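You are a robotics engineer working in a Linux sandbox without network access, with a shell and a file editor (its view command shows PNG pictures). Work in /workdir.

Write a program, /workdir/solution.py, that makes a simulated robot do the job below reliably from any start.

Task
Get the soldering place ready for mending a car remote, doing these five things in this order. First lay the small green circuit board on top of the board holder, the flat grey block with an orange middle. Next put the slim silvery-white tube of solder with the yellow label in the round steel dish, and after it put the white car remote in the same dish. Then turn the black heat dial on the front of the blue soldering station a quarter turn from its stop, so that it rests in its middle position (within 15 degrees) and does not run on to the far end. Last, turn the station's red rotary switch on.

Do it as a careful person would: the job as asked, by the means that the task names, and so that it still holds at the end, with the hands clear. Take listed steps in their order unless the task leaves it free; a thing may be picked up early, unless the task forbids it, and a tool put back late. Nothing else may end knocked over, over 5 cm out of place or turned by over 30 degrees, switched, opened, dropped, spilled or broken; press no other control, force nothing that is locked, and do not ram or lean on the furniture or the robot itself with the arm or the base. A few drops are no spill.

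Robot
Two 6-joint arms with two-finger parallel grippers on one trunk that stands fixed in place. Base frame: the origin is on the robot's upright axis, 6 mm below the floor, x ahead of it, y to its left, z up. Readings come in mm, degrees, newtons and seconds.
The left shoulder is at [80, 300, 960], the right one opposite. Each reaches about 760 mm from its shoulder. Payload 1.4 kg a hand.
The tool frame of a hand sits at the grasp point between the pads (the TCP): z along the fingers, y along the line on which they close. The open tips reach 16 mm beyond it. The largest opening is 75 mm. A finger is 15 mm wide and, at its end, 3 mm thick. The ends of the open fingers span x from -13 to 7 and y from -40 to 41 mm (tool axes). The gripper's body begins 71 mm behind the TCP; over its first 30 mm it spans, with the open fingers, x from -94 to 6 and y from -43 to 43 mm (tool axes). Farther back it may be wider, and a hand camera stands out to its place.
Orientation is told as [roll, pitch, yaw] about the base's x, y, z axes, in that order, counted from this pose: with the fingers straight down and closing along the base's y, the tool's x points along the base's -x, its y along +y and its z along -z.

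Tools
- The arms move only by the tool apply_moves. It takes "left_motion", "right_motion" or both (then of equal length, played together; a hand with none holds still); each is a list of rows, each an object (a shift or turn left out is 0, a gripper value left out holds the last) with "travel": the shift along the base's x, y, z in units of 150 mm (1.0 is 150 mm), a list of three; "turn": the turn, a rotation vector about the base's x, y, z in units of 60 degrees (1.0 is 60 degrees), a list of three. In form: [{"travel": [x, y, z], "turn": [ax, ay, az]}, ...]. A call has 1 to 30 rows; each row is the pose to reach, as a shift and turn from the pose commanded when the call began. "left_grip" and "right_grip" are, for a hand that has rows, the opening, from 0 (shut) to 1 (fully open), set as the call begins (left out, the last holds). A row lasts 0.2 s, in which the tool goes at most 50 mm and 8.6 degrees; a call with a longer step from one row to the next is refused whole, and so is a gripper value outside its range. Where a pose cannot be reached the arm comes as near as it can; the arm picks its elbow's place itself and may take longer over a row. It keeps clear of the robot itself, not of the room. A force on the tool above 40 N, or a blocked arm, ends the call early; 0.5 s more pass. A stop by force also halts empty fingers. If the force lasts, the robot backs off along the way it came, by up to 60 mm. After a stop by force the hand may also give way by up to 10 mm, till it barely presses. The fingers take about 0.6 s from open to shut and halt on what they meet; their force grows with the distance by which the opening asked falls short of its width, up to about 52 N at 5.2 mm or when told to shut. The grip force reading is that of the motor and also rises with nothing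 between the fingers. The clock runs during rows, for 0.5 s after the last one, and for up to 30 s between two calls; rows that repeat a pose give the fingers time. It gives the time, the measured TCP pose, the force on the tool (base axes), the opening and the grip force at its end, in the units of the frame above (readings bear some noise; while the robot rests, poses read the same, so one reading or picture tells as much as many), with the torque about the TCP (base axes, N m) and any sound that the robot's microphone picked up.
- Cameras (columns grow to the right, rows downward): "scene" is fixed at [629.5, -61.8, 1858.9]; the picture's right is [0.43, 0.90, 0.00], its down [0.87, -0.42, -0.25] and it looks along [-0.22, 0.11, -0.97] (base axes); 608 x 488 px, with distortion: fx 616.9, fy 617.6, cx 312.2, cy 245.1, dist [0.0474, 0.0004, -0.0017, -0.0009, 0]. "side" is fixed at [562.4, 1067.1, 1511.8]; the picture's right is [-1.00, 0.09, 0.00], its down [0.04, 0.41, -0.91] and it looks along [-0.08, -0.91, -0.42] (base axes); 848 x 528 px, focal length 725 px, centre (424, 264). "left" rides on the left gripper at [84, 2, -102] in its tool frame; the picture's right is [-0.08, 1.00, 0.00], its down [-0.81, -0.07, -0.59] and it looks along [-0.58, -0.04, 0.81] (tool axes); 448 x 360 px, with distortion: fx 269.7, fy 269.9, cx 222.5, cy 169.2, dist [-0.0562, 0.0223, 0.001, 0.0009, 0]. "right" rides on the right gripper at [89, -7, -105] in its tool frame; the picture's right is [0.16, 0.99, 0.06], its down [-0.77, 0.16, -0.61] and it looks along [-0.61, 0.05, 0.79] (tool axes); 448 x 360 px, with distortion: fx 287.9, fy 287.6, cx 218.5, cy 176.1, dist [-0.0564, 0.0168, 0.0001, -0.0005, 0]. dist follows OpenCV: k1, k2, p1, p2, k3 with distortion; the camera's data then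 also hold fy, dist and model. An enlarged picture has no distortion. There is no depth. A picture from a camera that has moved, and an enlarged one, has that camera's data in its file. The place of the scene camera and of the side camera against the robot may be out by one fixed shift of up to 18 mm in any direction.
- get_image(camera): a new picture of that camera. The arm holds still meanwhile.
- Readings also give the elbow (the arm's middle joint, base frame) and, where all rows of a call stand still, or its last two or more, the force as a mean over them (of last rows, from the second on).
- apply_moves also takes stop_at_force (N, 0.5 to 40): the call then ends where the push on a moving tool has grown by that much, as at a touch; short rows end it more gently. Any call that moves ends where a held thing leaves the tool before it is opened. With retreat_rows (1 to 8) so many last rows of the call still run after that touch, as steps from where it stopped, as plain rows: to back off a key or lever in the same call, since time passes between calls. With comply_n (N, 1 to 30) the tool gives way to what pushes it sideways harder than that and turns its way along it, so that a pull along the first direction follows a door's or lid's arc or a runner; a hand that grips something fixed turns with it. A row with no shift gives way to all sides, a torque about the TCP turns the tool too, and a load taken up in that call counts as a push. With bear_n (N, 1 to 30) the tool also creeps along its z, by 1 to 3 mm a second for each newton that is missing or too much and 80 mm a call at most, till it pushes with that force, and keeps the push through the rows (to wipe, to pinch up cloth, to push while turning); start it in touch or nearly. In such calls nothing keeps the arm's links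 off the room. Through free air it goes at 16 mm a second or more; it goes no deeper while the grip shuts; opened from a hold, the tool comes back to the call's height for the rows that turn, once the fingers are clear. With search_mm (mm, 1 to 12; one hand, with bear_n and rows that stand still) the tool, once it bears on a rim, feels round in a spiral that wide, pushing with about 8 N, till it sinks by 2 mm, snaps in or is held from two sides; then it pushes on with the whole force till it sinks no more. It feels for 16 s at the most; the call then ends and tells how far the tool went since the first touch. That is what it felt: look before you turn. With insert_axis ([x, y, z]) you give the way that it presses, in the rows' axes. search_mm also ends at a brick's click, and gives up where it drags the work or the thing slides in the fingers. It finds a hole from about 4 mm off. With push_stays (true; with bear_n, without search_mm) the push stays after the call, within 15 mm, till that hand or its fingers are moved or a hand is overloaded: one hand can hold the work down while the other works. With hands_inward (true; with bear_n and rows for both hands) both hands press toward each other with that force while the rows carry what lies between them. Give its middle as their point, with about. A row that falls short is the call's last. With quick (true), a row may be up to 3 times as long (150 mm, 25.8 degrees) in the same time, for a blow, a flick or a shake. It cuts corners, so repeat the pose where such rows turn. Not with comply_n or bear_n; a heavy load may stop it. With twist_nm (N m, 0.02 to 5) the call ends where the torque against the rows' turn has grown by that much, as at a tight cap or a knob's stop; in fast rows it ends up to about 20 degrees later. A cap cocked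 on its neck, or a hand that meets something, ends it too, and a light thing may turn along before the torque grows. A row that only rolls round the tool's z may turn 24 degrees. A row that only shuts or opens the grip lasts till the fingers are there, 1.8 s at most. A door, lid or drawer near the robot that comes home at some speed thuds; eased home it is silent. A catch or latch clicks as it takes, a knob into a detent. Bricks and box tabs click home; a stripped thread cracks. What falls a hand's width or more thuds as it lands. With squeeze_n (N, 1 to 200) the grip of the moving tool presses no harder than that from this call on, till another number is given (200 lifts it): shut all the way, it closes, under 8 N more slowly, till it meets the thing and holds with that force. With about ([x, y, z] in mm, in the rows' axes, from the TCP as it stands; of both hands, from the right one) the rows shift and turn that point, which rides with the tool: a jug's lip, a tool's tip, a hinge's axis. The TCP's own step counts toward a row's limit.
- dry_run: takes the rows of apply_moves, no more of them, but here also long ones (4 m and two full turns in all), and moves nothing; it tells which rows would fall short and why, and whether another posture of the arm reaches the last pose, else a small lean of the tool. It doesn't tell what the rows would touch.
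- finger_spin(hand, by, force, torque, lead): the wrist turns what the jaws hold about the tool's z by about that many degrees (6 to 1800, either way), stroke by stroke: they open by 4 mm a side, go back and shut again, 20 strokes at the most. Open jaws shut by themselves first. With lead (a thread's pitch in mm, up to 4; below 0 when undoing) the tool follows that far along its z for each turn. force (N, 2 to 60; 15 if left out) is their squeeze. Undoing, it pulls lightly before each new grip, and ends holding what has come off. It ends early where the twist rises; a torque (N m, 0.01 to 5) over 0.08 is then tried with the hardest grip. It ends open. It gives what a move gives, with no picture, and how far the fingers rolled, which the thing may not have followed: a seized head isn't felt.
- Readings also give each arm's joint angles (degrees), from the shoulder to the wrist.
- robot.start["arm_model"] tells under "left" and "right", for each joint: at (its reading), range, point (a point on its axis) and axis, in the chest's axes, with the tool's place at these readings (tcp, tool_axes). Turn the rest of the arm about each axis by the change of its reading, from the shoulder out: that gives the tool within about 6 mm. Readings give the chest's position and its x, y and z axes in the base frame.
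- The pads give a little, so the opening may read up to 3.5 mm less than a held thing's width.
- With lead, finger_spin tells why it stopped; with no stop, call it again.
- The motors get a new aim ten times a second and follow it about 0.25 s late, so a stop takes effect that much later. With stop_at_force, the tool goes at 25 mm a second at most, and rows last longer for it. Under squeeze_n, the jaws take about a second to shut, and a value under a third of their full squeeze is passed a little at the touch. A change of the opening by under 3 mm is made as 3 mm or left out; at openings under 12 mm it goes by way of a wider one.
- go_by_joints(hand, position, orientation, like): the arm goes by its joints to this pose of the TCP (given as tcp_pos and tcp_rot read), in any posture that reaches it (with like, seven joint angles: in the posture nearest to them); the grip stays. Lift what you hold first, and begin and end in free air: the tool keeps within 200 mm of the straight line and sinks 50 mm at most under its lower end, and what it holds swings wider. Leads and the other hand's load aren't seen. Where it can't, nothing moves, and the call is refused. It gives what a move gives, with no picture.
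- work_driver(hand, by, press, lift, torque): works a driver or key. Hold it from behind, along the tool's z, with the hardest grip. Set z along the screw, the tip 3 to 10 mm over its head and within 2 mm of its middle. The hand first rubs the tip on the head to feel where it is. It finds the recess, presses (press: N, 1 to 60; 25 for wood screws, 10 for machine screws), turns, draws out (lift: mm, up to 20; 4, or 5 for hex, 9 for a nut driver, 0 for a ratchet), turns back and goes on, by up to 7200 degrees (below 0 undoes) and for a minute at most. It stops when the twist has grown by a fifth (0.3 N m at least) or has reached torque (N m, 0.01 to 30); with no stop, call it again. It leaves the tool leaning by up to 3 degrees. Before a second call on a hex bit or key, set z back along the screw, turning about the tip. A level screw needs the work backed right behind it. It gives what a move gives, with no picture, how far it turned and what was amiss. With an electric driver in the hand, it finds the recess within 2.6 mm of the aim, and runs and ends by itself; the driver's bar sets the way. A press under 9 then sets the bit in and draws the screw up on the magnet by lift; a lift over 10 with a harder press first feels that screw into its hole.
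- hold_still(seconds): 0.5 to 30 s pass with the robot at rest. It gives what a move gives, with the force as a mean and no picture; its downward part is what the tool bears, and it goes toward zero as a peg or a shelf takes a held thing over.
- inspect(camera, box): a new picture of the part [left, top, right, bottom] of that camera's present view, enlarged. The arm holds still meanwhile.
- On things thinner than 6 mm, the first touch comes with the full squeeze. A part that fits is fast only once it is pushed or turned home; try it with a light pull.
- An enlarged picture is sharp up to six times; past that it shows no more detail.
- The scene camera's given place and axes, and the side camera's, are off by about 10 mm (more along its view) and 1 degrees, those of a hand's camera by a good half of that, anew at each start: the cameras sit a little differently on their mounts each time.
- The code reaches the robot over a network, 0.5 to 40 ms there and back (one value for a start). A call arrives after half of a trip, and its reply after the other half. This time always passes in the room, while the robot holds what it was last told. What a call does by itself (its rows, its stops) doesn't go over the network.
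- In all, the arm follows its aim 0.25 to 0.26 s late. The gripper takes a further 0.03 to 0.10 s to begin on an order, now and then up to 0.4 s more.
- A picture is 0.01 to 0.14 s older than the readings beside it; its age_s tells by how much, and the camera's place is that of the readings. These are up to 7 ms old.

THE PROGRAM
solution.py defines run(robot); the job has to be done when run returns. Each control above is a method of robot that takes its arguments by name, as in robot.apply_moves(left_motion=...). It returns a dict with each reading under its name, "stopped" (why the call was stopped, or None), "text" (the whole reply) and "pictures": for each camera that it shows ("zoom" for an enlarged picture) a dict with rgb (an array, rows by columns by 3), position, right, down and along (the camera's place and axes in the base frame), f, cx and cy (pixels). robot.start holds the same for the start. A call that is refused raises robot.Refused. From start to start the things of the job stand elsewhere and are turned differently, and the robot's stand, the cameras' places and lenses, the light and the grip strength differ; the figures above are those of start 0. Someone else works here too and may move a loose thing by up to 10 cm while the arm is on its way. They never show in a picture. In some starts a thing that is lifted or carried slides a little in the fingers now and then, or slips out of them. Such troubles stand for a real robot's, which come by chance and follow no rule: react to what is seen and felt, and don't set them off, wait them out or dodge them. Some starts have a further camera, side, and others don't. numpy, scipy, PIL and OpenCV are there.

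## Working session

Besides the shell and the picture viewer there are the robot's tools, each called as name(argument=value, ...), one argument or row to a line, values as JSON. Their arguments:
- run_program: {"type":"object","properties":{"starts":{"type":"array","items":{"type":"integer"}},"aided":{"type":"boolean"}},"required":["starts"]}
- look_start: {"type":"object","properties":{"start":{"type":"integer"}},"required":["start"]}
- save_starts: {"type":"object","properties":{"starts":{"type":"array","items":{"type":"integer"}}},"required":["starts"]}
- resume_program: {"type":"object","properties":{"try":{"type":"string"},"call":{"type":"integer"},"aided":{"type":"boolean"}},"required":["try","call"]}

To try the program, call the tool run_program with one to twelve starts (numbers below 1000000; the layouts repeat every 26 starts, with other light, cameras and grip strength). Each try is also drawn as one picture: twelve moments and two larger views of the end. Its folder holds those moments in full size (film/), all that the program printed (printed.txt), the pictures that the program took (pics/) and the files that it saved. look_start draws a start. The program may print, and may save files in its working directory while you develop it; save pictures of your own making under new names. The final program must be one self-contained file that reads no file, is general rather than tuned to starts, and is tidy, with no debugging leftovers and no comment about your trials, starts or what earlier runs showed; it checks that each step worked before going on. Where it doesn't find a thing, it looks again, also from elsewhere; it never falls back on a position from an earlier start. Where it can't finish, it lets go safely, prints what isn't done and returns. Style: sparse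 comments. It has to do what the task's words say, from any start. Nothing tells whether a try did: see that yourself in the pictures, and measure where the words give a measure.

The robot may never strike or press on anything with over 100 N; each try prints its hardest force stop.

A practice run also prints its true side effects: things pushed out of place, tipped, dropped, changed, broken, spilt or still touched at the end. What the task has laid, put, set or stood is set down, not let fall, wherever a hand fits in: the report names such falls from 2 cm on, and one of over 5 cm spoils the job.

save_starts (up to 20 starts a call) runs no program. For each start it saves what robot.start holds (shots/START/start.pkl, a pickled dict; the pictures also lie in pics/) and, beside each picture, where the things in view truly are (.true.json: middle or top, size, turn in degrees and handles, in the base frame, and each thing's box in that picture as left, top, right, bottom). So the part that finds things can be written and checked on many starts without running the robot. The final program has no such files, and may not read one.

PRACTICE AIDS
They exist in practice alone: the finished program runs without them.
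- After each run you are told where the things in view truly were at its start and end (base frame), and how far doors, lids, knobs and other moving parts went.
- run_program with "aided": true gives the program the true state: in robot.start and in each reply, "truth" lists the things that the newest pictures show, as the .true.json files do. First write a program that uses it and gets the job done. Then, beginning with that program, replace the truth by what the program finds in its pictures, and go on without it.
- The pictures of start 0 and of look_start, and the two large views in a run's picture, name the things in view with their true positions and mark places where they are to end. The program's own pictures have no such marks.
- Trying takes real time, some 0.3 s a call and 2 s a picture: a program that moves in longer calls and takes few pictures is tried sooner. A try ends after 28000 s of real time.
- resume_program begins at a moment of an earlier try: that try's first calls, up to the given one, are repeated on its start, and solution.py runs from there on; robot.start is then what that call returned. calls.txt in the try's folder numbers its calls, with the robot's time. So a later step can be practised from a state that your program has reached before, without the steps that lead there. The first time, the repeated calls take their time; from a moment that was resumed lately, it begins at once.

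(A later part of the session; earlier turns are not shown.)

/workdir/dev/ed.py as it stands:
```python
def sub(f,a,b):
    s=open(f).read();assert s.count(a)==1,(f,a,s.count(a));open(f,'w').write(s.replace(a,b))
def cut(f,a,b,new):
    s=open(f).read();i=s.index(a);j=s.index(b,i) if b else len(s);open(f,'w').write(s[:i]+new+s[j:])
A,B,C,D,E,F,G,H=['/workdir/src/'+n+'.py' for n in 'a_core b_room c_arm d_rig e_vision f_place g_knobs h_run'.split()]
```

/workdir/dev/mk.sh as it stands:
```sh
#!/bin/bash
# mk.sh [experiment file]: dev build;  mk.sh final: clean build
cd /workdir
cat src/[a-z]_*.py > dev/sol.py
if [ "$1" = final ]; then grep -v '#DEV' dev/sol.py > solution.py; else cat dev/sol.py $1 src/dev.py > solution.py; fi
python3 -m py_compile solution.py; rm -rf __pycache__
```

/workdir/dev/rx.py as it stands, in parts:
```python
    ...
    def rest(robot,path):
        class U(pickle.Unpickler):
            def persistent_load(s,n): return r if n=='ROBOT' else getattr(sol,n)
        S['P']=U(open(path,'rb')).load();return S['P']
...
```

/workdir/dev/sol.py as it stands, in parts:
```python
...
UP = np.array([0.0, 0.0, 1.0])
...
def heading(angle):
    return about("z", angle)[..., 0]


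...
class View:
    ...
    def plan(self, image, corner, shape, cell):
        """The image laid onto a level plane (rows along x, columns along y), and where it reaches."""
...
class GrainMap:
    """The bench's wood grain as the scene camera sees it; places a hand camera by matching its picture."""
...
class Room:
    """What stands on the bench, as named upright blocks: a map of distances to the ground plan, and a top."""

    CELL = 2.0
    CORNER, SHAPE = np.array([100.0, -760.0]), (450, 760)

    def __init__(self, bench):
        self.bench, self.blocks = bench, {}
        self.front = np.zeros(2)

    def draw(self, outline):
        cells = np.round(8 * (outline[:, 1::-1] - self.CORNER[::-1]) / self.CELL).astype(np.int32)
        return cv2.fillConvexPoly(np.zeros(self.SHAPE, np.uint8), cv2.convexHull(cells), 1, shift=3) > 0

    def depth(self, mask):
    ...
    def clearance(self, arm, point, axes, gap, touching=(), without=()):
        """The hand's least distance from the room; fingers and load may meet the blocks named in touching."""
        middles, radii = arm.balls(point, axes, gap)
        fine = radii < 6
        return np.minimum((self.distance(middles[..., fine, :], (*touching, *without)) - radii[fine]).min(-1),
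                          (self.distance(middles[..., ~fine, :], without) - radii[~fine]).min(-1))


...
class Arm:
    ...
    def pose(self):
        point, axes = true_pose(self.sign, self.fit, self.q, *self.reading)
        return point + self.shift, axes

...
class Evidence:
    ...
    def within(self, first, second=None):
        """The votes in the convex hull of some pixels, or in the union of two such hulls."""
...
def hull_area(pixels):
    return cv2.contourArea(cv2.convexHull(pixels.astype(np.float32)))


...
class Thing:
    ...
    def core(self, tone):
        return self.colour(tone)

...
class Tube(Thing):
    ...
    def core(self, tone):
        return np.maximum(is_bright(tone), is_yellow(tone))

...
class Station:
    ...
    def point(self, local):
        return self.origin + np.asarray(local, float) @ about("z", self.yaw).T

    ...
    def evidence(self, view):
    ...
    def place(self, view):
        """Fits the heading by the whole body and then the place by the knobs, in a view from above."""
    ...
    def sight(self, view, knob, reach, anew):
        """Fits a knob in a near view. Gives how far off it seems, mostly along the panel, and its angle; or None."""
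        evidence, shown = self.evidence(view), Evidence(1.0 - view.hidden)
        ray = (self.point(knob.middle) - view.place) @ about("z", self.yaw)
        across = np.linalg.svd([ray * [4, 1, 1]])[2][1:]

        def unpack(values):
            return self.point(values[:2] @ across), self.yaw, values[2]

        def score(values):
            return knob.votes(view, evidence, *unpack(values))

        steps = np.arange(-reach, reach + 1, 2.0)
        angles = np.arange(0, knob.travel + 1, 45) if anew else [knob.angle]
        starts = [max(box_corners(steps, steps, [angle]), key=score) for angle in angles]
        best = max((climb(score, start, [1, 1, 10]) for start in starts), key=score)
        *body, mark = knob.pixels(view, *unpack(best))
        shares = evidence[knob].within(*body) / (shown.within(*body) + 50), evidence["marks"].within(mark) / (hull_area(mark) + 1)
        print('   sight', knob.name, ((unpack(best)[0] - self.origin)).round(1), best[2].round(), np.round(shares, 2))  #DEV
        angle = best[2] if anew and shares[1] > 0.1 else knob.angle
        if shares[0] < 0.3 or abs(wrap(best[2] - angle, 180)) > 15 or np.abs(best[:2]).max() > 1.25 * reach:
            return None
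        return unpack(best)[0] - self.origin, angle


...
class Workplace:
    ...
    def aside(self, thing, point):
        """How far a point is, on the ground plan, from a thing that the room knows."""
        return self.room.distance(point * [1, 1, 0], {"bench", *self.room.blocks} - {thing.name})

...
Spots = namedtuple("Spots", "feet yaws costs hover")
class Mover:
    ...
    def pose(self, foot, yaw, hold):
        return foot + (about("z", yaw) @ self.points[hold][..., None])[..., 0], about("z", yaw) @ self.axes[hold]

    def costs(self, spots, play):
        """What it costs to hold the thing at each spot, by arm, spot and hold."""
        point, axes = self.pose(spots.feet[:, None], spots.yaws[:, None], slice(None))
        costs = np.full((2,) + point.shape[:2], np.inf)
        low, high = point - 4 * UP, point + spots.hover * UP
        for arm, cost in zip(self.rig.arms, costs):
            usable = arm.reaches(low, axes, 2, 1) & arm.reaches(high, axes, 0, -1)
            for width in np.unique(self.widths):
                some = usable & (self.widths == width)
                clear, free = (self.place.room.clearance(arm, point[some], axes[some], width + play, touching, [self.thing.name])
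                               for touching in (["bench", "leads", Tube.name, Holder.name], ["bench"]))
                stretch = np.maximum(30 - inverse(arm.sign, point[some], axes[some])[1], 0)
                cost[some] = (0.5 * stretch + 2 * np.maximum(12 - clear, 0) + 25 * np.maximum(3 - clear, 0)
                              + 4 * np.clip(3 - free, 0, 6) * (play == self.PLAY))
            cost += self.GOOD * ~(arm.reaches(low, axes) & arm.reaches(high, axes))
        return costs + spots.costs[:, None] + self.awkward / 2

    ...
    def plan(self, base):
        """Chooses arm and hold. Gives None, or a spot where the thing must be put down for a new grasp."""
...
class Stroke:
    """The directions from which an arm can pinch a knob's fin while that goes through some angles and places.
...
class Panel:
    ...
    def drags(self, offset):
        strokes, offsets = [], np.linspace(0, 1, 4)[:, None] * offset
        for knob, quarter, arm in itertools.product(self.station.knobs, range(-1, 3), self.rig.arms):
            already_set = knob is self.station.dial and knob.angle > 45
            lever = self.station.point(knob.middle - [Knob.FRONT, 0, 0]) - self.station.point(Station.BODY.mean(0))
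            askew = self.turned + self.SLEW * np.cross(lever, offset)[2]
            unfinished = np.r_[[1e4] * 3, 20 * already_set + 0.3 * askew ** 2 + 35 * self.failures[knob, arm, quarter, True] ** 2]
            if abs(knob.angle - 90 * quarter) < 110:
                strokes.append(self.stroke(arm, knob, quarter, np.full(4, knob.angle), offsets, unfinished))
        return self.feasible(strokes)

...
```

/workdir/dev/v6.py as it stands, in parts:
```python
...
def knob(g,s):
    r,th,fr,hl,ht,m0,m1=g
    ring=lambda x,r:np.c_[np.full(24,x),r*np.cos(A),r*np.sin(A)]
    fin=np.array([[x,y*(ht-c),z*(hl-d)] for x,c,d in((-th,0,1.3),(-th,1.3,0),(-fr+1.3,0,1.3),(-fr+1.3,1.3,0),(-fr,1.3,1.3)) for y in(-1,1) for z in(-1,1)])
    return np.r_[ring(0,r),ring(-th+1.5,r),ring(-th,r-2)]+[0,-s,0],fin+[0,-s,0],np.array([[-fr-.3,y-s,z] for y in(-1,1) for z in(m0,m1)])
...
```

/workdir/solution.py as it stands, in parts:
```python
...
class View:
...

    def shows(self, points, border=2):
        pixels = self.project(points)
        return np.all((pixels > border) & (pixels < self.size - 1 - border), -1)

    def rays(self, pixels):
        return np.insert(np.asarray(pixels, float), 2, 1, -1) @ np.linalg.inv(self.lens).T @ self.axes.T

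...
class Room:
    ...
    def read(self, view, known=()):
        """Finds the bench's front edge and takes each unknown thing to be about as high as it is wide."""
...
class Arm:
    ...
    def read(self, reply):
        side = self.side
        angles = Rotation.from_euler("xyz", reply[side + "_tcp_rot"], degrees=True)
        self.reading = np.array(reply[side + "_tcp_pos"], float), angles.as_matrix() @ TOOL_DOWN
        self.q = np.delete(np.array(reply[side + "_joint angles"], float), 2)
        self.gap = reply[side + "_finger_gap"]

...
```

```bash
cd /workdir && python3 - <<'EOF'
exec(open('dev/ed.py').read())
cut(A,'    def shows(self','    def rays(self','')
EOF
dev/mk.sh final; awk 'length>128{print NR": "$0}' solution.py; grep -n '#' solution.py | grep -v '# ------'
```

```text
385:         for name, least, height in (("leads", 4, 5), ("small things", 22, 38), ("large things", 52, 70), ("machines", 120, 185)):
523:             if np.linalg.norm((point + way - self.pose()[0])[:2]) < 3 or np.linalg.norm((self.command[0] - self.reading[0])[:2]) > 45:
915:         votes, inside = view.plan(np.where(view.hidden, -1, self.core(view.tone)).astype(np.float32), corner, GrainMap.SHAPE, 1.0)
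1055:             edges = [np.roll(ends, k * (length // 2), 0) for k in (-1, 1)] + [np.roll(sides, k * (width // 2), 1) for k in (-1, 1)]
1070:         self.disc = np.concatenate([(radius - cut) * ring - [out, 0, 0] for out, cut in ((0, 0), (self.DISC - 1, 0), (self.DISC, 1))])
1161:         shares = evidence[knob].within(*body) / (shown.within(*body) + 50), evidence["marks"].within(mark) / (hull_area(mark) + 1)
1362:                 clear, free = (self.place.room.clearance(arm, point[some], axes[some], width + play, touching, [self.thing.name])
1394:         margins = [dish.floor_radius + 2 - np.linalg.norm(rims, axis=-1)] + [self.place.aside(other, dish.foot + rims) for other in others]
1397:         return Spots(dish.foot + offsets[offset] + dish.floor * UP, yaws[yaw], costs[yaw, offset] - costs.min(), dish.height + 1.0)
1518:         """Closes the fingers on the tray's rim: they push a raised side of the board in, or catch a raised end and draw it in."""
1620:         self.costs = (40 + 35 * self.pulls) * (np.maximum(tilt - easy_tilt, 0) / (most_tilt - easy_tilt)) ** 3 + 1e4 * ~self.usable
1660:         return Stroke(self.place, arm, knob, quarter, angles, offsets + self.depths[arm] * heading(self.station.yaw), unfinished)
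1683:             unfinished = np.r_[[1e4] * 3, 20 * already_set + 0.3 * askew ** 2 + 35 * self.failures[knob, arm, quarter, True] ** 2]
386:            if name == "machines":  # their polished walls mirror the wood
426:    STRETCHED = 42.0  # with the elbow straighter than this, only a steady motion keeps the tool's height
1774:                if stroke.ends:  # jaws that slipped off the ends and shut would throw the knob a detent too far
1780:        if arm.gap < stroke.span - 5:  # shut on nothing: reach deeper next time
```

```bash
cd /workdir && python3 - <<'EOF'
exec(open('dev/ed.py').read())
sub(B,'''        for name, least, height in (("leads", 4, 5), ("small things", 22, 38), ("large things", 52, 70), ("machines", 120, 185)):
''','''        for name, least, height in self.KINDS:
''')
sub(B,'''(450, 760)
''','''(450, 760)
    KINDS = ("leads", 4, 5), ("small things", 22, 38), ("large things", 52, 70), ("machines", 120, 185)
''')
sub(C,'''            if np.linalg.norm((point + way - self.pose()[0])[:2]) < 3 or np.linalg.norm((self.command[0] - self.reading[0])[:2]) > 45:
''','''            rest, strain = point + way - self.pose()[0], self.command[0] - self.reading[0]
            if np.linalg.norm(rest[:2]) < 3 or np.linalg.norm(strain[:2]) > 45:
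''')
sub(E,'''        votes, inside = view.plan(np.where(view.hidden, -1, self.core(view.tone)).astype(np.float32), corner, GrainMap.SHAPE, 1.0)
''','''        votes = np.where(view.hidden, -1, self.core(view.tone)).astype(np.float32)
        votes, inside = view.plan(votes, corner, GrainMap.SHAPE, 1.0)
''')
sub(E,'''0) for k in (-1, 1)] + [np.roll(sides''','''0) for k in (-1, 1)]
            edges += [np.roll(sides''')
sub(E,'''ring - [out, 0, 0] for out, cut''','''ring - [out, 0, 0]
                                    for out, cut''')
sub(E,'''        shares = evidence[knob].within(*body) / (shown.within(*body) + 50), evidence["marks"].within(mark) / (hull_area(mark) + 1)
''','''        body_share = evidence[knob].within(*body) / (shown.within(*body) + 50)
        mark_share = evidence["marks"].within(mark) / (hull_area(mark) + 1)
''')
sub(E,'np.round(shares, 2)','np.round([body_share, mark_share], 2)');sub(E,'shares[1]','mark_share');sub(E,'shares[0]','body_share')
sub(F,'''                clear, free = (self.place.room.clearance(arm''','''                clear, free = (room.clearance(arm''')
sub(F,'''        costs = np.full((2,) + point.shape[:2], np.inf)
''','''        room, costs = self.place.room, np.full((2,) + point.shape[:2], np.inf)
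''')
sub(F,'''axis=-1)] + [self.place.aside(other''','''axis=-1)]
        margins += [self.place.aside(other''')
sub(F,'''        return Spots(dish.foot + offsets[offset] + dish.floor * UP, yaws''','''        feet = dish.foot + offsets[offset] + dish.floor * UP
        return Spots(feet, yaws''')
sub(F,"Closes the fingers on the tray's rim: they push a raised side of the board in, or catch a raised end and draw it in.","Closes the fingers on the tray's rim: they push a raised side of the board in, or draw a raised end in.")
sub(G,'''        return Stroke(self.place, arm, knob, quarter, angles, offsets + self.depths[arm] * heading(self.station.yaw), unfinished)
''','''        deeper = self.depths[arm] * heading(self.station.yaw)
        return Stroke(self.place, arm, knob, quarter, angles, offsets + deeper, unfinished)
''')
sub(G,'''            unfinished = np.r_[[1e4] * 3, 20 * already_set + 0.3 * askew ** 2 + 35 * self.failures[knob, arm, quarter, True] ** 2]
''','''            cost = 20 * already_set + 0.3 * askew ** 2 + 35 * self.failures[knob, arm, quarter, True] ** 2
''')
sub(G,'np.full(4, knob.angle), offsets, unfinished))','np.full(4, knob.angle), offsets, np.r_[[1e4] * 3, cost]))')
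EOF
dev/mk.sh && (cd dev && timeout 400 python3 smoke.py 4 > /tmp/smoke.txt 2>&1; grep -nE 'Error|Traceback|Gave|Not done|checkpoint' /tmp/smoke.txt | head); cp dev/sol.py data/sol_036.py; cat dev/smoke.py | tail -12
```

```text
    pl=setup(i);rig=pl.rig;F=rig.robot=Fake(rig);F.ang=[0,0]
    for a in rig.arms: a.robot=F;a.lags=a.lags*0
    def survey(*w):
        pl.park();pl.closeups={t:None for t in pl.loose}
        for t in pl.loose+[pl.station]: pl.room.enter(t)
        pl.enter_stowed();return [t for t in pl.loose if t is pl.dish or not pl.in_dish(t.foot)]
    pl.survey=survey;pl.confirm=lambda *a:True;rig.placed_view=rig.hand_view=rig.scene_view=lambda *a:None
    pl.rests_on=lambda t,b:np.linalg.norm((t.foot-b.foot)[:2])<50;pl.station.sight=lambda v,k,r,anew:(np.zeros(3),F.ang[pl.station.knobs.index(k)])
    P=Panel(pl);print('==',i)
    for t,b in((pl.board,pl.holder),(pl.tube,pl.dish),(pl.remote,pl.dish)): pl.stow(t,b)
    for k in pl.station.knobs: P.turn_on(k)
    P.tidy()
```

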